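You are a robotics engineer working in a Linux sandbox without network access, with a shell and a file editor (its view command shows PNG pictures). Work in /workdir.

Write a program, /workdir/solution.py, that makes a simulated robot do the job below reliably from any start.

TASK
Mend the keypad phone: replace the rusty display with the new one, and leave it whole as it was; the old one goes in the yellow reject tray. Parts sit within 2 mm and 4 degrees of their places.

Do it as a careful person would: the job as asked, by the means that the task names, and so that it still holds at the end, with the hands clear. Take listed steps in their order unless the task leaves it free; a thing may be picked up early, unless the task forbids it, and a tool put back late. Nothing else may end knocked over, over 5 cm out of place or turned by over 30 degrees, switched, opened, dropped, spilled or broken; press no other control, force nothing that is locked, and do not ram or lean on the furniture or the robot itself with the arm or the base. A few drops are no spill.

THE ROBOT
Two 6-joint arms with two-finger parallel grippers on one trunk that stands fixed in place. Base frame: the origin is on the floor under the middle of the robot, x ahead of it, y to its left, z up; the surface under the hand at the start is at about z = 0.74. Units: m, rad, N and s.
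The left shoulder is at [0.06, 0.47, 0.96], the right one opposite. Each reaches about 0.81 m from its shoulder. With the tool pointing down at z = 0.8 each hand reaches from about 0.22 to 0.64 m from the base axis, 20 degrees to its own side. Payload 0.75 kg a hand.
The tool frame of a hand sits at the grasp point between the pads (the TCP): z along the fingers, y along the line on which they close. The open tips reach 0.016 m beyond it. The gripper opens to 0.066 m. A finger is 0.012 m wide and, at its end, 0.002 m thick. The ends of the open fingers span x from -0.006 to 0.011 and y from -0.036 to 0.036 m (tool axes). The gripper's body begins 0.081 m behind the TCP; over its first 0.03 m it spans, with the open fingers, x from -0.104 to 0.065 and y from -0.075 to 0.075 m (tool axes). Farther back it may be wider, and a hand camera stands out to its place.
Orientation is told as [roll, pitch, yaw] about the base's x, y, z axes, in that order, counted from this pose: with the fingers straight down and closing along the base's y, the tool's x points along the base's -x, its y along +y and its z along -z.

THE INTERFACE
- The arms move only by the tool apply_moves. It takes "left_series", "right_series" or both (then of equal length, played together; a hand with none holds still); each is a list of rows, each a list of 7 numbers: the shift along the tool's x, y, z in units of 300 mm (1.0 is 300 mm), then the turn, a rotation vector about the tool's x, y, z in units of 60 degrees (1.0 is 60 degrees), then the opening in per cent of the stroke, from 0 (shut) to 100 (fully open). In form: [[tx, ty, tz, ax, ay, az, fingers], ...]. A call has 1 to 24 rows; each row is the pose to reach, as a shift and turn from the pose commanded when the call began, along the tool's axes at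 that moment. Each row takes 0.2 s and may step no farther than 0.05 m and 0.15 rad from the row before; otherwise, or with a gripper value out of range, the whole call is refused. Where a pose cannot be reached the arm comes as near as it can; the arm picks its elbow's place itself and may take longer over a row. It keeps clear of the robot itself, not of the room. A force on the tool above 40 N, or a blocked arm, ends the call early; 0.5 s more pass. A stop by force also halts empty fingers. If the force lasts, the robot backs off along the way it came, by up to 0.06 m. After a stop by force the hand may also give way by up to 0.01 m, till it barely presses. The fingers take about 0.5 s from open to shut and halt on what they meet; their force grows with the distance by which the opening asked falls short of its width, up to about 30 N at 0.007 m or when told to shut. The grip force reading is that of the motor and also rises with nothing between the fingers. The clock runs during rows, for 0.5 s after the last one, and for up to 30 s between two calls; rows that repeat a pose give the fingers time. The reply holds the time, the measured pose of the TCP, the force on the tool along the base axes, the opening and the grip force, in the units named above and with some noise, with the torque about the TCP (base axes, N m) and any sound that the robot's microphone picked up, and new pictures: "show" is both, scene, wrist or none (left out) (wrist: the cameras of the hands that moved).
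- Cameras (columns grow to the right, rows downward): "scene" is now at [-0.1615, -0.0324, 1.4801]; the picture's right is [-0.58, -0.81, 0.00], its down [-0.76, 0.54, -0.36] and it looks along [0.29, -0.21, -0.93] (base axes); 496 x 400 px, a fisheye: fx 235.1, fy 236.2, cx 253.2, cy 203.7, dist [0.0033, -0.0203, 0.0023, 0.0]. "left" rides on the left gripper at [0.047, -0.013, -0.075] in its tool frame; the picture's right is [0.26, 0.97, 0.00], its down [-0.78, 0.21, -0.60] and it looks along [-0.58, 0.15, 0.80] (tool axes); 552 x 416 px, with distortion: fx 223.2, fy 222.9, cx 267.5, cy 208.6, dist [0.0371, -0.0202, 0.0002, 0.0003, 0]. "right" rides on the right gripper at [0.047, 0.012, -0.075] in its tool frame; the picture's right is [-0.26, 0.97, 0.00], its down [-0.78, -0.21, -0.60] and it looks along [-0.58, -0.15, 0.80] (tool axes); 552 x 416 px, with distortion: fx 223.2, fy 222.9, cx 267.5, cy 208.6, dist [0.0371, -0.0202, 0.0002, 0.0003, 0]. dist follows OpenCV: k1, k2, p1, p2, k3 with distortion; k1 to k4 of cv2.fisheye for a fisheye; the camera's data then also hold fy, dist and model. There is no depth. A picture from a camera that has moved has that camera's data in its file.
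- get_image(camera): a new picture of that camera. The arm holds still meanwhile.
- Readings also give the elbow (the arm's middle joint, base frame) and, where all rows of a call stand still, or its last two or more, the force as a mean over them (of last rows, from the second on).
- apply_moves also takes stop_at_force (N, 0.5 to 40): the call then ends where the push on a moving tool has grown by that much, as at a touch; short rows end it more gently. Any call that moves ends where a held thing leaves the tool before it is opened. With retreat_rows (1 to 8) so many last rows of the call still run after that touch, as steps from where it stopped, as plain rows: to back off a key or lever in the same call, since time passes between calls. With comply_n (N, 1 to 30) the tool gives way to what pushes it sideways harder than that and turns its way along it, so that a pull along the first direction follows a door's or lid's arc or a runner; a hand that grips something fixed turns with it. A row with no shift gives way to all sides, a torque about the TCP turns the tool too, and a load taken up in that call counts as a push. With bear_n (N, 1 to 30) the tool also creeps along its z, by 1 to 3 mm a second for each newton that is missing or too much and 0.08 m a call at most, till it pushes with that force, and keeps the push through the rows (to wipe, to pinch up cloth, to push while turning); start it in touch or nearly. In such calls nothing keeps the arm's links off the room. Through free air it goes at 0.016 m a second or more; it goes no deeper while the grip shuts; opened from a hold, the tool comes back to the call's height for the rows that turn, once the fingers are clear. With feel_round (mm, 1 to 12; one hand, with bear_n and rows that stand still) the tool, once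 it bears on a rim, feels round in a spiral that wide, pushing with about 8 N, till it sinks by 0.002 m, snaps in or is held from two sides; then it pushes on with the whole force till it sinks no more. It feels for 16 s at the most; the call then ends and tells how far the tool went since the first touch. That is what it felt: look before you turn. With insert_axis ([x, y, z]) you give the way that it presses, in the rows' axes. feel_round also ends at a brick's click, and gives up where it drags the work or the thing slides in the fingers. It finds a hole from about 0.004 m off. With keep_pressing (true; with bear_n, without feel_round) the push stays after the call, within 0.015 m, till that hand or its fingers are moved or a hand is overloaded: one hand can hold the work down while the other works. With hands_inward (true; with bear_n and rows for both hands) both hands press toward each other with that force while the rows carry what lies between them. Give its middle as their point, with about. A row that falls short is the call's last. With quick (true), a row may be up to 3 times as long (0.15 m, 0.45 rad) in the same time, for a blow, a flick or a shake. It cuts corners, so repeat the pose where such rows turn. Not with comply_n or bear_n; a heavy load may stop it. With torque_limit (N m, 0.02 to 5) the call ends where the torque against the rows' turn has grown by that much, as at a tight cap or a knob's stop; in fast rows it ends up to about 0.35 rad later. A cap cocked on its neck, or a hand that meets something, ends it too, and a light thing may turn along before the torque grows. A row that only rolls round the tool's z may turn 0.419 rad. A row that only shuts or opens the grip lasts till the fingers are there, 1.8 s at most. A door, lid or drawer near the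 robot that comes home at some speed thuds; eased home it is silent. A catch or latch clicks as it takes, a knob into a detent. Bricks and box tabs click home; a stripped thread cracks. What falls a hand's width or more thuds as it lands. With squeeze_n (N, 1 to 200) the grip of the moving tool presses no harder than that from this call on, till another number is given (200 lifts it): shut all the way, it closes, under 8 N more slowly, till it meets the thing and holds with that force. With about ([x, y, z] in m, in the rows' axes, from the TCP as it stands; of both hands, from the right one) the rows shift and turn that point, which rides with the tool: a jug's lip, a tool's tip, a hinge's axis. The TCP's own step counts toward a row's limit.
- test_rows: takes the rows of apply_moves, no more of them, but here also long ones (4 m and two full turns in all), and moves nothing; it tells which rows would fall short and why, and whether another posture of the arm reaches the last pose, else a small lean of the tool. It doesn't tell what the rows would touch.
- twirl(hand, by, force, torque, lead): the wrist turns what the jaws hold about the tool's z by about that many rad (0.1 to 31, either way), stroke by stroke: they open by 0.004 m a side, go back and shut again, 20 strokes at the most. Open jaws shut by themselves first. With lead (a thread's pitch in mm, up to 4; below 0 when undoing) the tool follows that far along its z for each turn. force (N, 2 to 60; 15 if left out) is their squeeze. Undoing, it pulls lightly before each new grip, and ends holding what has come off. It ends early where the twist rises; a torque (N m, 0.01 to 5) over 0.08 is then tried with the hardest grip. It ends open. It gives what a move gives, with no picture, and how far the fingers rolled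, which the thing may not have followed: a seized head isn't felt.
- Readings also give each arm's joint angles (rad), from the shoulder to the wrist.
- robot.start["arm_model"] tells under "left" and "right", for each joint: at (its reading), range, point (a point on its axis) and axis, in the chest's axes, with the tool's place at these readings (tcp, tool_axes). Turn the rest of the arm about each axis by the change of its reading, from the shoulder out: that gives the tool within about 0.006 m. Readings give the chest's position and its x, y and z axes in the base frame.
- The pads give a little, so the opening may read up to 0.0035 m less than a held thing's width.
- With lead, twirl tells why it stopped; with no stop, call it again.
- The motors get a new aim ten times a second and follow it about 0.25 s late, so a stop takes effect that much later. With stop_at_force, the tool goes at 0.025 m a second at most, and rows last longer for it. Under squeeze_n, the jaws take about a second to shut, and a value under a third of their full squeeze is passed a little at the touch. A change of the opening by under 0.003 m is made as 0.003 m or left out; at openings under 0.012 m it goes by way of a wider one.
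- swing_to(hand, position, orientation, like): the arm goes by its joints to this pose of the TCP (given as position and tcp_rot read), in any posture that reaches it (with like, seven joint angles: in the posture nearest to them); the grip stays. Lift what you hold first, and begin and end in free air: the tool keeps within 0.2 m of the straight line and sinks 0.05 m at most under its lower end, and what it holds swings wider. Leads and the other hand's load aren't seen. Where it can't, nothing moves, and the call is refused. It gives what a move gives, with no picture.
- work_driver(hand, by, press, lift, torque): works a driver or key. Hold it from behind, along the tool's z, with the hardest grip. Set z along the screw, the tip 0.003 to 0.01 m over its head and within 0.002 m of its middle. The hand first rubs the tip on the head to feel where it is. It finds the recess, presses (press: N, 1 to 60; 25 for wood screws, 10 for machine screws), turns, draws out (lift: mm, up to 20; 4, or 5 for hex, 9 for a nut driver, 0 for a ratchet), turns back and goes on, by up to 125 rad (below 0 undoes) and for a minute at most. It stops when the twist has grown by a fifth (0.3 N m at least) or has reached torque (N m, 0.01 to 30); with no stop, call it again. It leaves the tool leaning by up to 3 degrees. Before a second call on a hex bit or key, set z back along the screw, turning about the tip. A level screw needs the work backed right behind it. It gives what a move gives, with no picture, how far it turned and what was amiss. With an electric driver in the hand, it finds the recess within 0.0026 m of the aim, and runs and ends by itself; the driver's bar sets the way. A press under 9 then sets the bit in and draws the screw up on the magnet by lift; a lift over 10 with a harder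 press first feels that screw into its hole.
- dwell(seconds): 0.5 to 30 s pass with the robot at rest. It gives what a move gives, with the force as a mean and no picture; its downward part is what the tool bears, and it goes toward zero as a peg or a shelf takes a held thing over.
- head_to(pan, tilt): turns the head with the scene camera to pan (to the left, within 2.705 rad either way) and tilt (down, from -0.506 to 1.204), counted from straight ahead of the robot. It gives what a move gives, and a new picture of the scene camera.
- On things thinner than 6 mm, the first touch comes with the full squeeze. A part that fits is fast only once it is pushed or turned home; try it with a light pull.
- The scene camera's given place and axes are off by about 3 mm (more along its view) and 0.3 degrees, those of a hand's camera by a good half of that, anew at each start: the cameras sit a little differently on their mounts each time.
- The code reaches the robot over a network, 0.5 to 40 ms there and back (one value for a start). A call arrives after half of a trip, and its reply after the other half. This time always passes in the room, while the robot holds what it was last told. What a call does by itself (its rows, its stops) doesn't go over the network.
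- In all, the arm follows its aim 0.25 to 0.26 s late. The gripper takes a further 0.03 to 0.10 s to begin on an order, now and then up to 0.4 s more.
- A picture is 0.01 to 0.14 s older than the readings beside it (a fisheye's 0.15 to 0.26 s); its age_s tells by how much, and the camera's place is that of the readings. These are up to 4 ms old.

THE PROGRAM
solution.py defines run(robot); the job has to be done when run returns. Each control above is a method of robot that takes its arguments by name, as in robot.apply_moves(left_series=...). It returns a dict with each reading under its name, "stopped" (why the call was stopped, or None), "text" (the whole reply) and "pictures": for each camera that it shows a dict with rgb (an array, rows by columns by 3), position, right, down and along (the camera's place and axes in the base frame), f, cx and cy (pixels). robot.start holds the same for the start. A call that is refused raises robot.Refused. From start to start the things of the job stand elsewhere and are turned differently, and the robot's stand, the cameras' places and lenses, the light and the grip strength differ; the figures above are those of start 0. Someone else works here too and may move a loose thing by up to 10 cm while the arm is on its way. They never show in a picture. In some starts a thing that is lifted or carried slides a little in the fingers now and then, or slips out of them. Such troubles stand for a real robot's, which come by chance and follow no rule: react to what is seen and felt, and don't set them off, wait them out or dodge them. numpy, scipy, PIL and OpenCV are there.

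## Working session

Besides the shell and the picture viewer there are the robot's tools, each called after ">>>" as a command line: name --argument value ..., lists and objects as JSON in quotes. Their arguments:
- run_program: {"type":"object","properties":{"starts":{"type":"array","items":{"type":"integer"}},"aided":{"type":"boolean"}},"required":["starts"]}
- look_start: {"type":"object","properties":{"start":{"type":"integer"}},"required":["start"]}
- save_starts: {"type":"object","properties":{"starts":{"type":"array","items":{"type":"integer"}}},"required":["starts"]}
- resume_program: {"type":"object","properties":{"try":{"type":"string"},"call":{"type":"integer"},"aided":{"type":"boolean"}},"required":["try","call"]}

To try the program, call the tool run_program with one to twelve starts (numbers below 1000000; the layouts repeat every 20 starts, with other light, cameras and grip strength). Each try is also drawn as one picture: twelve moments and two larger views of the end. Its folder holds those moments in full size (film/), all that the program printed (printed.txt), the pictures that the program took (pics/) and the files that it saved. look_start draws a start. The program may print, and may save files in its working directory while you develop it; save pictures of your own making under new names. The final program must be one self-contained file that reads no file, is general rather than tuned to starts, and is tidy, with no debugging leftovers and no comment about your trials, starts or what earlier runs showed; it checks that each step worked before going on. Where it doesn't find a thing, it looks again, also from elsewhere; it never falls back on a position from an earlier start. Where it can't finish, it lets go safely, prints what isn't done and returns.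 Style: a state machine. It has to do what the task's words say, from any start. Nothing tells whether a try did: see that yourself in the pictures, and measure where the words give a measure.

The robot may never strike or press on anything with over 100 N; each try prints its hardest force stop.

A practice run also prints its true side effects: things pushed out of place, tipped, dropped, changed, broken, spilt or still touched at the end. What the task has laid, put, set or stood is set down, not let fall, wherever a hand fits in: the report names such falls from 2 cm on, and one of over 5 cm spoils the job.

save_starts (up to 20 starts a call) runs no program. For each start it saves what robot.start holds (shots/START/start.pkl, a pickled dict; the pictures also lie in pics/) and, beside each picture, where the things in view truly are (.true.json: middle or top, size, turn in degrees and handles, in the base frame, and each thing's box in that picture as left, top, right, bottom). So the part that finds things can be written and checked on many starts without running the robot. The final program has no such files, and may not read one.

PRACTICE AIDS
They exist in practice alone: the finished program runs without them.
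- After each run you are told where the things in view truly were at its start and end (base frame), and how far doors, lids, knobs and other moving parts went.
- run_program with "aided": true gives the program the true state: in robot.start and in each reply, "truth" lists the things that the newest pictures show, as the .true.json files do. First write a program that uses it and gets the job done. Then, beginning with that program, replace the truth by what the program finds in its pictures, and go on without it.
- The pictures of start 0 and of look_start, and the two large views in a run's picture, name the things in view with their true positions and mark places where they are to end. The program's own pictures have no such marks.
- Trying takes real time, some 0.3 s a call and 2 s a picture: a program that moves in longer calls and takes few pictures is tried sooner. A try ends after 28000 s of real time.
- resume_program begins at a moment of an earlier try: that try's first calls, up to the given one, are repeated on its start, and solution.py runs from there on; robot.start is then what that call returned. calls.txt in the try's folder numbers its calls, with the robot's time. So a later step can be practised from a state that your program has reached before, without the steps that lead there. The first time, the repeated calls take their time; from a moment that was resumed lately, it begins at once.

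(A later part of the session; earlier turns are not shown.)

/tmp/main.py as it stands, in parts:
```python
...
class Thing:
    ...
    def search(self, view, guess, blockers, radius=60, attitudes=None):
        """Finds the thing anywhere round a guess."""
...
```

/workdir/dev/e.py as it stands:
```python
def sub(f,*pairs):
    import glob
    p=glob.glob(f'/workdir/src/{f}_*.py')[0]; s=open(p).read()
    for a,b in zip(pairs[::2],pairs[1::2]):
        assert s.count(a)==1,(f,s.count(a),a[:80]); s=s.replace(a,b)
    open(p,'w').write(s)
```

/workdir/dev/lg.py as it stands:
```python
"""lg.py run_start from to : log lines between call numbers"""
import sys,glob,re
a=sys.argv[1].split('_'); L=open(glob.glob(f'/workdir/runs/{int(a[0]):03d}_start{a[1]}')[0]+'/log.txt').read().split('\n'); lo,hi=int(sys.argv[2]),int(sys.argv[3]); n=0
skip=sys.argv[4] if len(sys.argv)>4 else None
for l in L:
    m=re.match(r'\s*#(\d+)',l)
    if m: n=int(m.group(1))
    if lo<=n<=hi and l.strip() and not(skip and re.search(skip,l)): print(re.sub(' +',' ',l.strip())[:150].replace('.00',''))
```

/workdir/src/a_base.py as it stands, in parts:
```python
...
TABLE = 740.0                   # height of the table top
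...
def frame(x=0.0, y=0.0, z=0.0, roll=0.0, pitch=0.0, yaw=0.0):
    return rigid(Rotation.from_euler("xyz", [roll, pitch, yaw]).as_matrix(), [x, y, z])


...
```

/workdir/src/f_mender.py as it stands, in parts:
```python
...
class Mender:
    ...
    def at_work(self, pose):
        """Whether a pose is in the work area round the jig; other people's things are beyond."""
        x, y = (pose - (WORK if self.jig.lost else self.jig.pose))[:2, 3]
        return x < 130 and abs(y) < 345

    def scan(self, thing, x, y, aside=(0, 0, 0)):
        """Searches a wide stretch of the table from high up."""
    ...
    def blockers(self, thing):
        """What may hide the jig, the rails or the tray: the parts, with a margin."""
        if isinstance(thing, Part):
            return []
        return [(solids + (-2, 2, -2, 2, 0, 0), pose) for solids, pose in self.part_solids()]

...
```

```bash
cd /workdir; python3 dev/sm.py 48; cat dev/shift.py; python3 dev/lg.py 48_7 0 2000 | head -150
```

```text
048_0  cov:<SHIFT [72. 45.]>L<lost sight of rails>#46L bat:L cha:L boa:L rus:<SHIFT [-18. -71.]>L<lost sight of reject tray>#203LL new:<SHIFT [-51. -68.]><other hand's camera does not show >#283LIg boa:Ig cha:<SHIFT [-65.  46.]><lost sight of chassis>#436IgP bat:Ig cov:<SHIFT [52. 55.]><lost sight of cover>#555IgP END#653 
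048_1  cov:<SHIFT [-78. -43.]>L<lost sight of rails>#62L bat:L cha:L boa:L rus:L<SLIP>#226<SHIFT [-41. -49.]>L<lost sight of reject tray>#261LL<SLIP>#302 new:<SHIFT [38. 69.]><other hand's camera does not show >#320LIg boa:Ig cha:<SHIFT [ 3. 58.]><lost sight of chassis>#529IgP bat:Ig cov:<SHIFT [ 77. -54.]><lost sight of cover>#654IgP END#732 
048_3  cov:<SHIFT [32. 47.]>L<lost sight of rails>#51SL bat:L cha:L<SLIP>#143 boa:L rus:<SHIFT [ 19. -54.]>L<lost sight of reject tray>#202LL new:<SHIFT [35. 38.]>LIg boa:Ig cha:<SHIFT [-53. -20.]><it lies otherwise than it seemed>#403IgP bat:Ig cov:<SHIFT [71. 58.]><lost sight of cover>#531IgP END#634 
048_7  cov:<SHIFT [-72. -41.]>L<lost sight of rails>#51<lost sight of cover>#65<cannot find cover>#141<cannot find cover>#219<cannot find cover>#294<cannot find cover>#372<cannot find cover>#448<cannot find cover>#524<cannot find cover>#601<cannot find cover>#678<cannot find cover>#754<cannot find cover>#832<cannot find cover>#908<cannot find cover>#986<cannot find cover>#1063<cannot find cover>#1140<cannot find cover>#1217<cannot find cover>#1294<cannot find cover>#1371 END#1374 !!!!!!!!!!
048_8  cov:<SHIFT [46. 56.]>L<lost sight of rails>#48SL bat:L cha:L boa:L rus:L<SHIFT [ 11. -71.]>L<lost sight of reject tray>#267LL new:<SHIFT [-26.  55.]><left arm does not reach that far>#359LIg boa:Igg cha:<SHIFT [-52.  -4.]><it lies otherwise than it seemed>#564IgP bat:Ig cov:<SHIFT [-3. 81.]><lost sight of cover>#678IggP END#808 
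048_9  cov:<SHIFT [-62.  68.]>L<lost sight of rails>#48SL bat:L cha:L boa:L rus:<SHIFT [-81.  29.]>L<lost sight of reject tray>#209LL new:<SHIFT [-69. -42.]><lost sight of new display>#278LIg boa:Ig cha:<SHIFT [ 76. -52.]><lost sight of chassis>#474IgP bat:Ig cov:<SHIFT [34. 59.]><lost sight of cover>#598IgP END#680 
"""practice only: offsets the program's belief of where loose things are, as if they had been moved"""
from hook import *
def prepare(m,seed=0):
    rng=np.random.default_rng(seed+int(1e4*abs(sum(m.robot.start['left_position']))))
    done=set(); lay,pick,look=m.lay,m.pick,m.look
    def jolt(ok):
        for _ in range(200):
            a=rng.uniform(0,2*np.pi); s=frame(*rng.uniform(50,100)*np.array([np.cos(a),np.sin(a)]))
            if ok(s): log('PRINT belief: SHIFT',s[:2,3].round()); return s
        return LEVEL
    def far(p,d): return norm((p-m.jig.pose)[:2,3])>d
    def lay2():
        if m.ground and m.ground not in done:
            done.add(m.ground); s=jolt(lambda s: m.brings(m.arm,inv(m.grip),s@m.goal) and far(s@m.goal,100))
            m.ground.pose=s@m.ground.pose; m.goal=s@m.goal
        return lay()
    def pick2():
        p=m.part
        if m.place is m.jig and p not in done and p.name in('new display','chassis','cover'):
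            done.add(p); s=jolt(lambda s: m.transfer(s@p.pose,[s@p.pose],.3) and far(s@p.pose,110)); p.pose=s@p.pose
        return pick()
    m.lay,m.pick=lay2,pick2
#0 == survey cover > rails
move [0.07 1.32 0.57 | 0 2 -5] f [-2.4 -3. 0. ]
#7 cover ok 1/186/0.9 n4 [428.05 -114.80 770.17 | 27 83 -50] T[ 435 -110] z770 y0 t0
level right [5.47 -1.92 0 | -29 -83 1] trim [ 34. -25. 51. -88. -60. 68.]
move [-0.55 -0.42 -0.51 | -3 -1 0] f [ 3.4 2.9 -1. ]
#9 cover ok 1/155/0.9 n1 [434.80 -117.17 770.20 | 10 3 -47] T[ 435 -110] z770 y0 t0
square right [434.80 -117.17 770.20 | 10 3 -47] -> [433.68 -116.71 770.20 | 10 3 -19] trim [ 34. -26. 53. -87. -64. 39.]
move [-0.78 1.07 1.03 | 3 0 1] f [-3.2 -3.1 0.4]
#11 jig ok 1/211/0.9 n2 [433.83 -116.58 740.44 | 11 -4 -23] T[ 435 -110] z766 y0 t0
level right [-0.39 -1.12 -0.44 | -11 4 -0] trim [ 36. -18. 40. -92. -48. 43.]
#11 == look cover > rails
move [0.19 -0.19 -0.09 | 3 -1 0] f [ 0.9 0.2 -1.9]
move [-0.63 -1.08 -1.24 | 2 -2 2] f [-1.9 -1.4 0. ]
#16 rails ok 0.99/156/0.9 n2 [399.69 -317.36 739.11 | -3 1 -21]
move [-1.77 -1.22 0.52 | 1 -5 1] f [-1.9 -2.6 -1.1]
#18 cover ok 1/186/0.9 n4 [433.54 -117.67 769.53 | -8 13 -24] T[ 435 -110] z770 y0 t0
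#18 == pick cover > rails
plan right 0 [398.03 -398.30 754.37 | -3 1 -21]
open 61.0 -> 60.8 [405.21 -119.61 848.97 | -5 0 -22] f [ 3.6 3. -0.2]
move [-0.59 -0.90 0.03 | -3 -2 -1] f [-3.1 -2.4 1.8]
#21 cover ok 1/186/0.9 n1 [432.91 -116.92 770.29 | 2 5 -24] T[ 435 -110] z770 y0 t0
move [-0.60 -0.47 -1.57 | -2 3 1] f [-0.4 0.4 1.7]
#23 cover ok 1/186/0.9 n1 [433.14 -116.80 770.18 | 5 3 -23] T[ 435 -110] z770 y0 t0
move [-0.56 -0.81 -0.15 | -5 -0 1] f [-0.6 -1. 1.5]
#25 cover ok 1/186/0.9 n1 [433.07 -116.59 770.62 | 6 -1 -22] T[ 435 -110] z770 y0 t0
steer [0.55 0.82 1.18 | -8 5 -1] f [-2.7 -1.8 1.4]
#27 cover ok 1/180/0.9 n1 [433.03 -116.65 770.66 | 8 -1 -22] T[ 435 -110] z770 y0 t0
steer [0.48 0.89 0.74 | -10 5 -1] f [-2.1 -2.3 -0.1]
#29 cover ok 1/181/0.9 n1 [433.03 -116.68 770.65 | 9 -1 -22] T[ 435 -110] z770 y0 t0
steer [0.58 0.92 0.65 | -11 5 -1] f [-0.3 -0.9 0.9]
#31 cover ok 1/181/0.9 n1 [433.10 -116.66 770.65 | 10 -1 -22] T[ 435 -110] z770 y0 t0
seen cover pick [0.12 0.32 -0.12 | 11 4 2] 0.96
open 0 -> 49.3 [415.62 -116.03 776.11 | -3 4 -22] f [1.6 1.7 1. ]
#33 cover ok 1/163/0.9 n1 [433.07 -116.83 770.46 | -1 0 -23] T[ 435 -110] z770 y0 t0
-- lift
## heard: pop
move [1.02 0.82 0.36 | 1 -1 0] f [ 1.4 2.9 -2.7]
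move [1.05 0.87 0.17 | 4 -4 -0] f [ 1.7 1.8 -2.9]
PRINT belief: SHIFT [-72. -41.]
#35 == lay cover > rails
move [-0.39 -0.47 -0.58 | -1 -1 0] f [ 1.3 0.4 -2.3]
move [-0.84 -0.57 0.42 | -2 -1 3] f [ 2.9 0.5 -0.2]
#39 cover ok 1/163/0.9 n1 [325.28 -440.09 799.15 | -1 -0 -18] T[ 332 -436] z802 y0 t0
-- touch_down
move [-0.65 0.52 -0.37 | 2 -0 -9] f [0.5 0.4 1.6]
steer [-0.72 -0.49 -0.39 | 3 2 -6] f [ 1.1 -0.1 1.8]
steer [-1.04 -0.03 -0.14 | 3 2 -4] f [-1.1 0.1 1.3]
steer [-1.11 -0.13 -0.06 | 2 1 -4] f [ 0.1 -0.4 1. ]
steer [-1.53 0.07 -0.59 | 2 7 -6] f [-1.4 0.6 1.1]
steer [0.07 0.23 0.15 | 2 7 -6] f [-1.9 -1.5 0.4]
steer [-0.15 0.14 0.31 | 0 10 -5] f [-2.7 -0.6 5.4]
-- release
open 61.0 -> 61.2 [307.86 -438.76 759.38 | -4 17 -24] f [0.2 0.1 0.1]
move [0.22 -0.06 -1.36 | 0 1 1] f [ 0.4 -0.3 -2.5]
#48 == look cover > rails
move [-0.46 1.44 2.22 | 2 -1 -2] f [ 0.7 -0.1 -2.2]
#50 cover ok 1/186/0.9 n9 [325.04 -437.44 743.50 | 73 -108 -52] T[ 331 -433] z740 y-2 t7
#51 rails NO 0.22/69/0.1 n7 [320.99 -349.82 739.12 | -2 -1 -4]
#51 rails NO 0/0 n0
PRINT cover to rails: lost sight of the rails
#51 == recover cover > rails
-- release
open 61.0 -> 61.2 [300.40 -437.21 837.45 | 2 -1 -28] f [ 1.5 -0.3 -1. ]
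move [0.29 -0.06 0.27 | 1 1 -1] f [ 0.4 0.7 -3.1]
#54 == look cover > rails
move [-0.21 -0.25 1.15 | 2 -1 1] f [-1.4 -0.1 -0.1]
#56 rails NO 0/0 n0
move [0.09 -1.16 -0.72 | -2 -1 0] f [ 3.3 0.4 -0.2]
#58 rails ok 0.99/134/0.8 n1 [400.39 -320.36 735.65 | 4 2 -20]
move [-0.01 -0.20 -0.02 | 0 -1 3] f [-2.5 -1.1 0.4]
#60 rails ok 0.98/121/0.8 n2 [399.90 -317.53 739.15 | -1 -0 -21]
move [0.86 0.52 0.15 | 0 -4 -1] f [ 1.7 0.3 -2.5]
#62 cover ok 1/186/0.9 n9 [324.98 -437.51 743.52 | 66 -119 -50] T[ 331 -433] z740 y-2 t7
#62 == pick cover > rails
plan right 0 [398.21 -398.49 754.27 | -1 -0 -21]
open 61.0 -> 61.2 [300.89 -435.52 824.76 | 2 -4 -55] f [1.3 0.3 0.3]
move [0.16 0.40 -0.71 | -1 2 5] f [0.7 0.3 1.3]
#65 cover NO 0/186/0.0 n1 [324.98 -437.51 743.52 | 66 -119 -50] T[ 318 -520] z740 y-4 t0
#65 cover NO 0/0 n0 T[ 318 -520] z740 y-4 t0
#65 cover NO 0/0 n0 T[ 318 -520] z740 y-4 t0
PRINT cover to rails: lost sight of the cover
#65 == recover cover > rails
-- release
open 61.0 -> 61.2 [303.24 -437.80 775.27 | 68 -118 -43] f [0.1 0. 0.5]
move [0.64 0.15 0.32 | -3 -5 -3] f [ 0.2 0.3 -2. ]
#68 == look cover > rails
move [-0.08 -0.72 -0.13 | -2 -2 -2] f [ 0.3 -0.4 -1.7]
#70 cover NO 0/0 n0 T[ 318 -520] z740 y-4 t0
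#70 cover NO 0/0 n0 T[ 318 -520] z740 y-4 t0
move [0.24 0.50 2.13 | 3 -5 0] f [-0.5 -0.4 -2.3]
#72 cover ok 1/179/0.9 n6 [312.27 -526.95 729.86 | -3 35 -107] T[ 318 -520] z740 y-4 t0
move [-0.51 -0.90 -1.54 | -1 3 -1] f [-1.1 -1.1 0.8]
#74 cover ok 0.97/92/0.7 n6 [311.61 -523.65 740.81 | 63 -17 -73] T[ 318 -520] z740 y-4 t0
move [0.44 0.97 0.25 | 3 0 6] f [ 0.3 0.7 -2.7]
move [-1.76 0.14 0.38 | -3 -4 -0] f [-3. 4.9 -0.3]
#80 cover NO 0/0 n0 T[ 318 -520] z740 y-4 t0
#80 cover NO 0/0 n0 T[ 318 -520] z740 y-4 t0
move [-1.12 0.23 0.12 | -0 -1 1] f [-0.4 0. -2.4]
move [-0.11 0.74 0.31 | -1 0 -0] f [-3.1 -4. -0.2]
#84 cover NO 0/0 n0 T[ 318 -520] z740 y-4 t0
#84 cover NO 0/0 n0 T[ 318 -520] z740 y-4 t0
move [-0.84 -0.58 0.65 | -0 3 2] f [2.7 2.9 0.5]
#87 cover^ ok 0.73/91/0.6 n4 [397.52 9.52 739.65 | -43 -149 -1526] T[ 318 -520] z740 y-4 t0
#87 cover^ ok 0.73/91/0.6 n9 [397.52 9.52 739.65 | -43 -149 -1526] T[ 318 -520] z740 y-4 t0
move [0.48 2.18 0.29 | 7 -4 1] f [-3.9 -5.1 -0.2]
#89 cover NO 0/0 n0 T[ 318 -520] z740 y-4 t0
#89 cover NO 0/0 n0 T[ 318 -520] z740 y-4 t0
move [1.56 -0.72 -0.68 | -3 -2 -4] f [ 1.1 1.6 -2. ]
move [-0.86 0 -0.49 | 0 -2 -6] f [-3.3 3.5 0.2]
#93 cover NO 0/0 n0 T[ 318 -520] z740 y-4 t0
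#93 cover NO 0/0 n0 T[ 318 -520] z740 y-4 t0
move [-0.10 -0.19 3.74 | -0 -1 -0] f [ 0.5 0.5 -1.5]
#95 cover NO 0/0 n0 T[ 318 -520] z740 y-4 t0
#95 cover NO 0/0 n0 T[ 318 -520] z740 y-4 t0
move [-0.05 -0.86 1.12 | -5 0 1] f [ 0.3 -1.6 -0.2]
move [0.06 -0.13 0.64 | -1 -5 1] f [-1.9 -1.3 0.2]
#99 cover NO 0/0 n0 T[ 318 -520] z740 y-4 t0
#99 cover NO 0/0 n0 T[ 318 -520] z740 y-4 t0
move [0.60 0.18 0.14 | -0 -0 2] f [-1.2 -1. -0.5]
move [-1.52 0.71 -1.06 | -0 0 -0] f [-1.8 2.3 0.9]
#103 cover^ ok 0.92/64/0.8 n2 [391.88 23.06 768.99 | 192 94 -1357] T[ 318 -520] z740 y-4 t0
#103 cover^ ok 1/68/0.9 n4 [395.18 19.05 758.27 | 142 123 -1355] T[ 318 -520] z740 y-4 t0
move [-0.58 -0.92 0.71 | 2 0 -0] f [-1.4 2.4 -0.4]
#105 cover NO 0/0 n0 T[ 318 -520] z740 y-4 t0
#105 cover NO 0/0 n0 T[ 318 -520] z740 y-4 t0
move [-0.13 0.97 -0.48 | 3 4 -3] f [-0.1 -0.7 -0.9]
move [0.32 0.11 0.74 | 3 -2 0] f [-3.6 -4.6 -0.8]
#110 cover NO 0/0 n0 T[ 318 -520] z740 y-4 t0
#110 cover NO 0/0 n0 T[ 318 -520] z740 y-4 t0
move [-0.96 -0.21 0.98 | 3 0 -2] f [2.2 0.8 0.5]
#113 cover ok 1/122/0.9 n9 [309.82 -522.70 736.24 | 41 -7 -86] T[ 318 -520] z740 y-4 t0
move [-1.14 1.56 -0.47 | 2 -3 4] f [-1.9 -2.7 -0.3]
#115 cover ok 0.91/77/0.7 n6 [357.19 -1.47 741.03 | -36 -134 -1522] T[ 318 -520] z740 y-4 t0
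move [0.58 -0.03 0.79 | 0 -0 1] f [-3.1 -3.8 0.4]
#117 cover NO 0/0 n0 T[ 318 -520] z740 y-4 t0
#117 cover NO 0/0 n0 T[ 318 -520] z740 y-4 t0
move [0.88 -1.88 -1.47 | 4 -1 -4] f [ 1. 0.9 -2.1]
move [-2.58 -0.09 -0.47 | -5 3 -5] f [-3.1 3.6 1.2]
#121 cover NO 0/0 n0 T[ 318 -520] z740 y-4 t0
#121 cover NO 0/0 n0 T[ 318 -520] z740 y-4 t0
move [-1.12 2.06 0.34 | 9 -0 -1] f [ 1.3 -1.2 -1.5]
#123 cover NO 0/0 n0 T[ 318 -520] z740 y-4 t0
#123 cover NO 0/0 n0 T[ 318 -520] z740 y-4 t0
move [0.57 -0.73 0.47 | -5 -3 1] f [ 0.5 -2.2 0.7]
move [-0.42 0.04 -0.49 | -1 -2 -3] f [-0.9 -2.2 0.6]
#127 cover NO 0/0 n0 T[ 318 -520] z740 y-4 t0
#127 cover NO 0/0 n0 T[ 318 -520] z740 y-4 t0
move [0.81 0.75 0.28 | -0 1 2] f [ 0.1 0.7 -0.2]
move [-0.33 0.71 0.54 | 0 1 -2] f [-1.7 2.5 0.5]
#131 cover ok 0.94/68/0.8 n7 [355.36 19.76 757.42 | 136 108 -1349] T[ 318 -520] z740 y-4 t0Traceback (most recent call last):
  File "/workdir/dev/lg.py", line 8, in <module>
    if lo<=n<=hi and l.strip() and not(skip and re.search(skip,l)): print(re.sub(' +',' ',l.strip())[:150].replace('.00',''))
                                                                    ~~~~~^^^^^^^^^^^^^^^^^^^^^^^^^^^^^^^^^^^^^^^^^^^^^^^^^^^^
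BrokenPipeError: [Errno 32] Broken pipe
```

View /workdir/runs/048_start7/film.png

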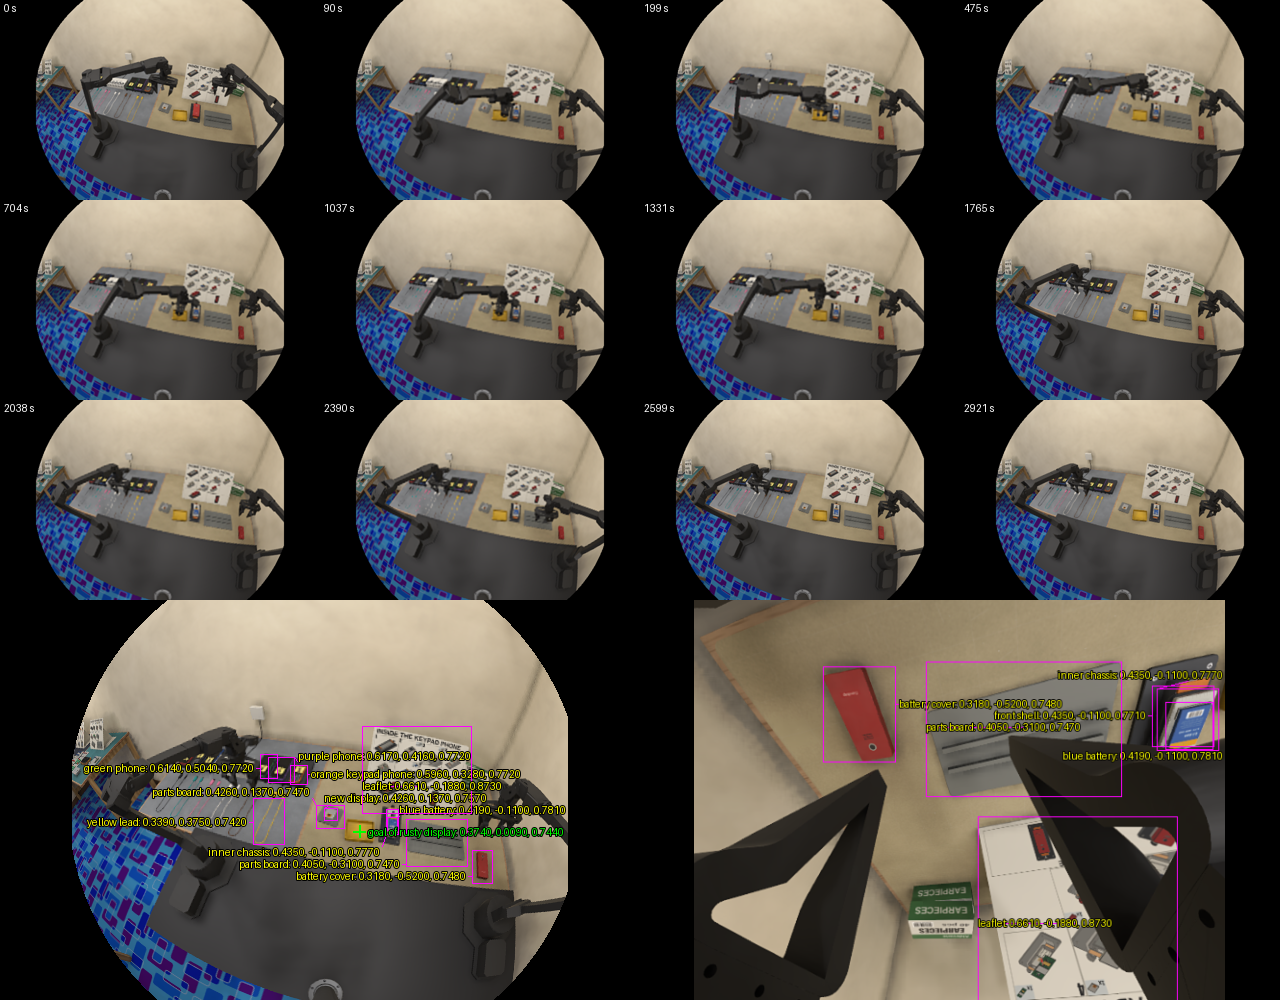

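```bash
cd /workdir/dev; python3 - <<'E'
from e import sub
sub('f','''        for ahead, aside in product((0, -110), (0, 150, -150, 280, -280)):
            yield from self.scan(thing, x + ahead, y + aside)
''','''        for ahead, aside in product((0, -110), (0, 150, -150, 280, -280)):
            yield from ((pose, SURE) for pose in self.scan(thing, x + ahead, y + aside)
                        if self.at_work(pose))
''',
'''                yield from self.scan(thing, *last[:2, 3], aside)
''','''                yield from ((pose, SURE) for pose in self.scan(thing, *last[:2, 3], aside))
''',
'''        """Searches a wide stretch of the table from high up."""
''','''        """Searches a wide stretch of the table from high up; gives the pose found, if any."""
''',
'''                if thing.search(view, frame(x, y, TABLE), self.blockers(thing), radius) \\
                        and self.at_work(thing.pose):
                    yield thing.pose, SURE
''','''                if thing.search(view, frame(x, y, TABLE), self.blockers(thing), radius):
                    yield thing.pose
''')
E
cd ..; grep -n "def guesses" -A48 src/f_mender.py; cat src/a_base.py src/d_arm.py
```

```text
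477:    def guesses(self, thing):
478-        """Where to look, and how well the thing has to show there.
479-
480-        First where it last was, then round there, then where the head's camera hints, then all
481-        over the work area.
482-        """
483-        if thing.pose is not None:
484-            last = thing.pose
485-            yield last, FOUND
486-            for aside in ((0, 0, 0), (0, 100, -50), (0, -100, -50), (-60, 0, -50)):
487-                yield from ((pose, SURE) for pose in self.scan(thing, *last[:2, 3], aside))
488-        view, tried = self.without_others(self.overview(), thing), []
489-        for _, pose in thing.hints(view, thing.attitudes(WORK)[0], 420, 4, 4):
490-            if len(tried) < 5 and self.at_work(pose) \
491-                    and all(norm((pose - other)[:2, 3]) > 40 for other in tried):
492-                tried.append(pose)
493-                yield pose, SURE
494-        x, y = (WORK if self.jig.lost else self.jig.pose)[:2, 3]
495-        for ahead, aside in product((0, -110), (0, 150, -150, 280, -280)):
496-            yield from ((pose, SURE) for pose in self.scan(thing, x + ahead, y + aside)
497-                        if self.at_work(pose))
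498-
499-    def at_work(self, pose):
500-        """Whether a pose is in the work area round the jig; other people's things are beyond."""
501-        x, y = (pose - (WORK if self.jig.lost else self.jig.pose))[:2, 3]
502-        return x < 130 and abs(y) < 345
503-
504-    def scan(self, thing, x, y, aside=(0, 0, 0)):
505-        """Searches a wide stretch of the table from high up; gives the pose found, if any."""
506-        stances = [frame(*aside) @ frame(x - back, y, TABLE + 150, pitch=-back / 400)
507-                   for back in (40, 80, 120)]
508-        for stance, arm in product(stances, self.nearest(stances[0])):
509-            if arm.reaches(stance):
510-                view = self.without_others(self.view_from(arm, stance), thing)
511-                radius = 90 if any(aside) else 140
512-                if thing.search(view, frame(x, y, TABLE), self.blockers(thing), radius):
513-                    yield thing.pose
514-                return
515-
516-    def nearest(self, pose):
517-        """The arms, the one that is best placed for this pose first."""
518-        return sorted(self.arms, key=lambda arm: arm.distance(pose) - 100 * (arm is self.arm))
519-
520-    def view_from(self, arm, stance):
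521-        self.take_over(arm)
522-        self.travel(stance)
523-        if arm.opening < 40:
524-            arm.set_opening(STROKE)
525-        return arm.view()
"""Mends the keypad phone: its rusty display is swapped for the new one.

Cover, battery, chassis and board are lifted out and laid on the rails, the rusty
display goes into the reject tray, and the new display and the four parts go back in.
Every thing is located by fitting a model of its edges to the hand cameras' pictures.

Lengths are in mm and angles in rad. A pose is a 4 x 4 matrix. A thing's own frame sits
at the middle of its underside, x along the phone toward its lens, z up. A hand's frame
sits between its fingertips, with the base's axes when the fingers point down.
"""
import re
from collections import namedtuple
from itertools import chain, permutations, product

import cv2
import numpy as np
from numpy.linalg import inv, norm, solve
from scipy.ndimage import gaussian_filter1d
from scipy.spatial.transform import Rotation

TABLE = 740.0                   # height of the table top
TABLE_EDGE = 238.0              # x from which on there is table


class Trouble(Exception):
    """A step did not work out; it may be tried again."""


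# ---------------------------------------------------------------- geometry

def rigid(rotation, position):
    pose = np.eye(4)
    pose[:3, :3], pose[:3, 3] = rotation, position
    return pose


def frame(x=0.0, y=0.0, z=0.0, roll=0.0, pitch=0.0, yaw=0.0):
    return rigid(Rotation.from_euler("xyz", [roll, pitch, yaw]).as_matrix(), [x, y, z])


def from_axes(axes, position):
    """The pose with these roughly orthogonal axes, at a position given in metres."""
    u, _, v = np.linalg.svd(np.transpose(axes))
    return rigid(u @ v, 1000 * np.array(position))


def twist(vector):
    """The pose that shifts by vector[:3] and turns by the rotation vector vector[3:]."""
    return rigid(Rotation.from_rotvec(vector[3:]).as_matrix(), vector[:3])


def offset(origin, pose):
    """Shift and turn that lead from origin to pose, in origin's axes."""
    change = inv(origin) @ pose
    return np.r_[change[:3, 3], Rotation.from_matrix(change[:3, :3]).as_rotvec()]


def error(pose, goal):
    """Shift and turn that lead from pose to goal, in the base's axes."""
    turn = Rotation.from_matrix(goal[:3, :3] @ pose[:3, :3].T)
    return np.r_[goal[:3, 3] - pose[:3, 3], turn.as_rotvec()]


def apply(pose, points):
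    return np.asarray(points) @ pose[:3, :3].T + pose[:3, 3]


def lattice(size, cell):
    """A square of points in the x-y plane, so many cells to each side of the origin."""
    steps = cell * np.arange(-size, size + 1)
    return np.stack(np.meshgrid(steps, steps, [0], indexing="ij"), axis=-1)[:, :, 0]


def swept(points, shift):
    """The points at a dozen places along a shift."""
    return points + np.linspace(0, 1, 12)[:, None, None] * shift


def heading(pose):
    return np.arctan2(pose[1, 0], pose[0, 0])


def wrapped(angle):
    return (angle + np.pi) % (2 * np.pi) - np.pi


def quarters(angle):
    """The nearest whole number of quarter turns."""
    return np.round(angle / (np.pi / 2)) * np.pi / 2


def slope(pose):
    return np.arccos(np.clip(pose[2, 2], -1, 1))


def flat(pose, z):
    """The level pose at height z with the place and heading of this one."""
    return frame(pose[0, 3], pose[1, 3], z, yaw=heading(pose))


def at_height(pose, z):
    return frame(z=z - pose[2, 3]) @ pose


def spread(shift, tilt, turn=None, rise=None):
    """Covariance of a pose from its standard deviations."""
    rise = shift if rise is None else rise
    turn = tilt if turn is None else turn
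    return np.diag(np.square([shift, shift, rise, tilt, tilt, turn]))


# ---------------------------------------------------------------- the arms

DOWN = np.diag([-1.0, 1.0, -1.0])               # the tool's axes at zero roll, pitch and yaw
TIPS = rigid(DOWN, (3.4, 0, 16))                # the hand's frame in the tool's
STROKE = 66.0                                   # of the gripper
ROW_UNITS = np.repeat([300, np.pi / 3], 3)
JOINTS = [0, 1, 3, 4, 5, 6]                     # the readings that belong to real joints
REACH = 588.0                                   # from shoulder to wrist, elbow still bent
BULK = [(-40, 0, 90), (0, -60, 70), (0, 60, 70), (115, 0, 100)]     # of the gripper
BASE_CORNER = (204, 836)                        # x or z beyond which that clears the robot's base

# A joint comes to rest at its aim plus its sag, less its friction in the way that it moved.
SAG = np.array([0, 42.5, 27, 0, 0, 0]) / 1e6                    # per mm of the hand's lever
FRICTION = np.array([2.6, 4.6, 3.2, 2.8, 3.4, 3]) / 1000        # without any load
SCATTER = np.array([1, 1.5, 1.5, 2, 1.5, 2]) / 1000             # of a joint that turns back
STIFFNESS = np.array([115, 262, 235, 70, 90, 12]) * 1000.0      # N mm per rad
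# Errors of a pose that count alike when the hand is steered.
ALIKE = np.array([0.25, 0.25, 0.4, 0.012, 0.012, 0.01])
CUBE = np.array(list(product(np.linspace(-1, 1, 17), repeat=3)))    # shifts to choose from


class Arm:
    """One arm: its kinematics, moves that allow for sag and friction, and its camera."""

    def __init__(self, robot, side, sounds):
        self.robot, self.side, self.sounds = robot, side, sounds
        self.sign = 1 if side == "left" else -1
        self.waiting = frame(350, 170 * self.sign, 890)         # before it meets the other hand
        start, model = robot.start, robot.start["arm_model"][side]
        chest = from_axes(start["chest axes"], start["chest position"])
        axes = np.array(model["axis"])[JOINTS] @ chest[:3, :3].T
        self.axes = axes / norm(axes, axis=1, keepdims=True)
        self.points = apply(chest, 1000 * np.array(model["point"])[JOINTS])
        self.zero = np.array(model["at"])[JOINTS]
        self.limits = np.array(model["range"])[JOINTS]
        self.rest = chest @ from_axes(model["tool_axes"], model["tcp"]) @ TIPS
        self.trim = np.zeros(6)                 # true joint angles less the readings
        self.levelled = self.squared = False    # whether the trims of tilt and heading are known
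        self.bias = np.zeros(6)                 # sag that the last moves showed beyond the usual
        self.way = np.zeros(6)                  # in which each joint last moved
        self.opening = STROKE
        self.read(start)
        self.aim = self.joints - self.give(self.joints)[0]
        self.told_mount = inv(self.pose) @ camera_pose(start["pictures"][side])
        self.mount, self.mount_cov = self.told_mount, spread(2.5, 0.004)

    def forward(self, joints):
        """The hand's pose at these joint angles, and its Jacobian."""
        pose, axes, points = np.eye(4), [], []
        turns = Rotation.from_rotvec(self.axes * (joints - self.zero)[:, None]).as_matrix()
        for turn, axis, point in zip(turns, self.axes, self.points):
            axes.append(pose[:3, :3] @ axis)
            points.append(apply(pose, point))
            pose = pose @ rigid(turn, point - turn @ point)
        pose = pose @ self.rest
        return pose, np.vstack([np.cross(axes, pose[:3, 3] - points).T, np.transpose(axes)])

    def inverse(self, goal, joints):
        """The joint angles near these at which the hand has the goal's pose."""
        scale = np.array([1, 1, 1, 200, 200, 200])
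        for _ in range(40):
            pose, jacobian = self.forward(joints)
            jacobian, miss = jacobian * scale[:, None], error(pose, goal) * scale
            if norm(miss) < 1e-3:
                break
            change = solve(jacobian.T @ jacobian + np.eye(6), jacobian.T @ miss)
            joints = joints + change / max(1, np.abs(change).max() / 0.4)
        return joints

    def tool(self, joints):
        """The pose of the interface's tool frame at these joint angles."""
        return self.forward(joints)[0] @ inv(TIPS)

    def give(self, joints):
        """The joints' sag and friction in this posture."""
        sag = -SAG * self.forward(joints)[1][2]
        return sag, FRICTION + 0.48 * np.abs(sag)

    def wrist(self, pose):
        return apply(pose @ inv(self.rest), self.points[4])

    def bearings(self, pose):
        """The heading of the arm's plane, and how far the hand is turned out of it."""
        plane = np.arctan2(*(self.wrist(pose) - self.points[0])[1::-1])
        return np.array([plane, wrapped(heading(pose) - plane)])

    def reaches(self, pose):
        return 250 < norm(self.wrist(pose) - self.points[1]) < REACH \
            and abs(self.bearings(pose)[1]) < 2.7 \
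            and np.all(np.any(apply(pose, BULK)[:, ::2] > BASE_CORNER, axis=1))

    def distance(self, pose):
        return norm(pose[:2, 3] - self.points[0, :2])

    @property
    def pose(self):
        return self.forward(self.joints + self.trim)[0]

    def read(self, reply):
        """Takes this arm's readings, and the sounds of the phone's catches, from a reply."""
        def own(name):
            return np.array(reply[f"{self.side}_{name}"])

        turn = Rotation.from_euler("xyz", own("tcp_rot")).as_matrix() @ DOWN
        self.angles = own("joint angles")
        self.joints = self.inverse(rigid(turn, 1000 * own("position")) @ TIPS, self.angles[JOINTS])
        self.width, self.force = 1000 * own("width"), own("force")
        heard = "".join(re.findall("heard:.*", reply.get("text", "")))
        self.sounds += re.findall("snap|pop", heard)

    def picture(self):
        picture = self.robot.get_image(camera=self.side)["pictures"][self.side]
        self.joints = self.inverse(camera_pose(picture) @ inv(self.told_mount), self.joints)
        return View(picture, self.pose @ self.mount)

    def view(self):
        """A new picture, with the fingers marked as hiding what is behind them."""
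        view = self.picture()
        for side in (-1, 1):
            view.hide(apply(self.pose, finger_hull(self.width, side)))
        return view

    def find_fingers(self):
        """Learns how the camera sits on the hand from where it sees the open fingers."""
        view = self.picture()
        fits = [view.fit(fingers(self.width), self.pose @ frame(*shift), self.mount_cov)
                for shift in product((-2, 0, 2), (-2, 0, 2), (0,))]
        best = max(fits, key=lambda fit: fit.score)
        if best.score > 0.6:
            self.mount = inv(best.pose) @ view.pose
        return best.score > 0.6

    def retrim(self, change, seen):
        """Trims the joints so that the hand's pose changes so, but not its place on the table.

        Gives the pose that a thing just seen has then.
        """
        hand = self.pose
        true = change @ hand
        true[:2, 3] = hand[:2, 3]
        self.trim = self.inverse(true, self.joints + self.trim) - self.joints
        return true @ inv(hand) @ seen

    def level(self, seen, height):
        """Trims the joints by a thing known to lie level at this height."""
        return self.retrim(flat(seen, height) @ inv(seen), seen)

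    def square(self, run, before, seen):
        """Trims the hand's heading by how a thing seemed to drift while the hand went this run."""
        self.squared = True
        yaw = np.cross(run, (seen - before)[:3, 3])[2] / norm(run) ** 2
        return self.retrim(frame(yaw=yaw if abs(yaw) < 0.2 else 0), seen)

    def swing(self, goal):
        """A move through free air that also makes the motors' aims known again."""
        joints = wrapped(self.inverse(goal, self.joints + self.trim) - self.trim)
        aim, like = joints - self.give(joints)[0], self.angles.copy()
        like[JOINTS] = aim
        tool = self.tool(aim)
        self.read(self.robot.swing_to(
            hand=self.side, position=(tool[:3, 3] / 1000).tolist(), like=like.tolist(),
            orientation=Rotation.from_matrix(tool[:3, :3] @ DOWN).as_euler("xyz").tolist()))
        self.aim, self.bias, self.way = aim, np.zeros(6), np.zeros(6)

    def send(self, aims):
        """Gives the motors these aims, one a row."""
        steps = int(np.abs(aims[0] - self.aim).max() / 0.035)
        aims = [*np.linspace(self.aim, aims[0], steps + 2)[1:-1], *aims]
        for first in range(0, len(aims), 24):
            batch, origin = aims[first:first + 24], self.tool(self.aim)
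            rows = [offset(origin, self.tool(aim)) / ROW_UNITS for aim in batch]
            series = [[*row.tolist(), float(100 * self.opening / STROKE)] for row in rows]
            reply = self.robot.apply_moves(**{f"{self.side}_series": series})
            self.read(reply)
            self.aim = batch[-1]
            if reply["stopped"] or "out of reach" in reply["text"]:
                self.aim = self.joints
                raise Trouble(f"the {self.side} arm stopped: {reply['stopped'] or 'out of reach'}")

    def drive(self, path):
        """Leads the joints' readings along a path; learns from where they end."""
        at, aims, moved = self.joints, [], np.zeros(6, bool)
        self.bias = 0.4 * self.bias
        for joints in path:
            moves = np.abs(joints - at) > 3e-4
            self.way = np.where(moves, np.sign(joints - at), self.way)
            moved |= moves
            sag, friction = self.give(joints)
            lead = self.way * friction * np.where(moved, 1, 0.3) - sag - self.bias
            if not aims:
                aims.append(at + lead - 0.15 * self.way * friction)
            at = np.where(moves, joints, at)
            aims.append(at + lead)
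        self.send(aims + aims[-1:])
        self.bias += 0.7 * moved * np.clip(self.joints - at, -0.008, 0.008)

    def move(self, *goals, pace=20.0):
        """Straight moves from goal to goal, pace mm a row."""
        joints, path = self.joints + self.trim, []
        for start, goal in zip((self.pose, *goals), goals):
            shift, yaw = (goal - start)[:3, 3], np.sum(self.bearings(goal) - self.bearings(start))
            tilt = offset(frame(yaw=yaw) @ start, goal) * [0, 0, 0, 1, 1, 1]
            count = int(max(norm(shift) / pace, (abs(yaw) + norm(tilt)) / 0.08)) + 1
            for share in np.arange(1, count + 1) / count:
                pose = frame(yaw=share * yaw) @ start @ twist(share * tilt)
                pose[:3, 3] = start[:3, 3] + share * shift
                stretch = self.wrist(pose) - self.points[1]
                excess = max(norm(stretch) - REACH - 2, 0)
                pose[:3, 3] -= excess * stretch / norm(stretch)
                joints = self.inverse(pose, joints)
                path.append(joints - self.trim)
        low = np.minimum(self.limits[:, 0], self.joints - 0.03)
        high = np.maximum(self.limits[:, 1], self.joints + 0.03)
        if excess > 20 or np.any((path < low) | (path > high)):
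            raise Trouble(f"the {self.side} arm does not reach that far")
        self.drive(path)
        if norm((pose - self.pose)[:3, 3]) > 20:
            raise Trouble(f"something holds the {self.side} arm back")

    def steer(self, goal):
        """A small step. The aim is only shifted, as its turns come out too coarse."""
        pose, jacobian = self.forward(self.joints + self.trim)
        aim, aim_jacobian = self.forward(self.aim)
        sag, friction = self.give(self.joints)
        shift, before = np.zeros(3), self.joints
        for size in (10, 2.5, 0.5):
            shifts = shift + size * CUBE
            rest = self.aim + shifts @ inv(aim_jacobian)[:, :3].T + sag + self.bias
            moves = np.clip(before, rest - friction, rest + friction) - before
            cost = norm((moves @ jacobian.T - error(pose, goal)) / ALIKE, axis=1) ** 2
            cost += (moves * self.way < 0) @ norm(jacobian * SCATTER / ALIKE[:, None], axis=0) ** 2
            best = np.argmin(cost + 0.05 * norm(shifts, axis=1) ** 2)
            shift = shifts[best]
        self.send([self.inverse(frame(*shift) @ aim, self.aim)] * 2)
        moved = np.abs(self.joints - before) > 4e-4
        self.way = np.where(moved, np.sign(self.joints - before), self.way)
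        slack = self.joints - self.aim - sag - self.bias
        expected = np.where(moved, -self.way * friction, np.clip(slack, -friction, friction))
        self.bias += 0.6 * np.clip(slack - expected, -0.005, 0.005)

    def push(self, force, rows=2):
        """Bears with this upward force (N) on whatever holds the hand back."""
        load = force * self.forward(self.joints + self.trim)[1][2] / STIFFNESS
        sag, friction = self.give(self.joints)
        self.bias, self.way = np.zeros(6), np.sign(load)
        self.send([self.joints - sag + load + np.clip(3 * load, -friction, friction)] * rows)

    def set_opening(self, opening):
        """Sets the fingers, with the joints bearing on nothing."""
        self.opening = min(opening, STROKE)
        self.push(0, rows=4)
```

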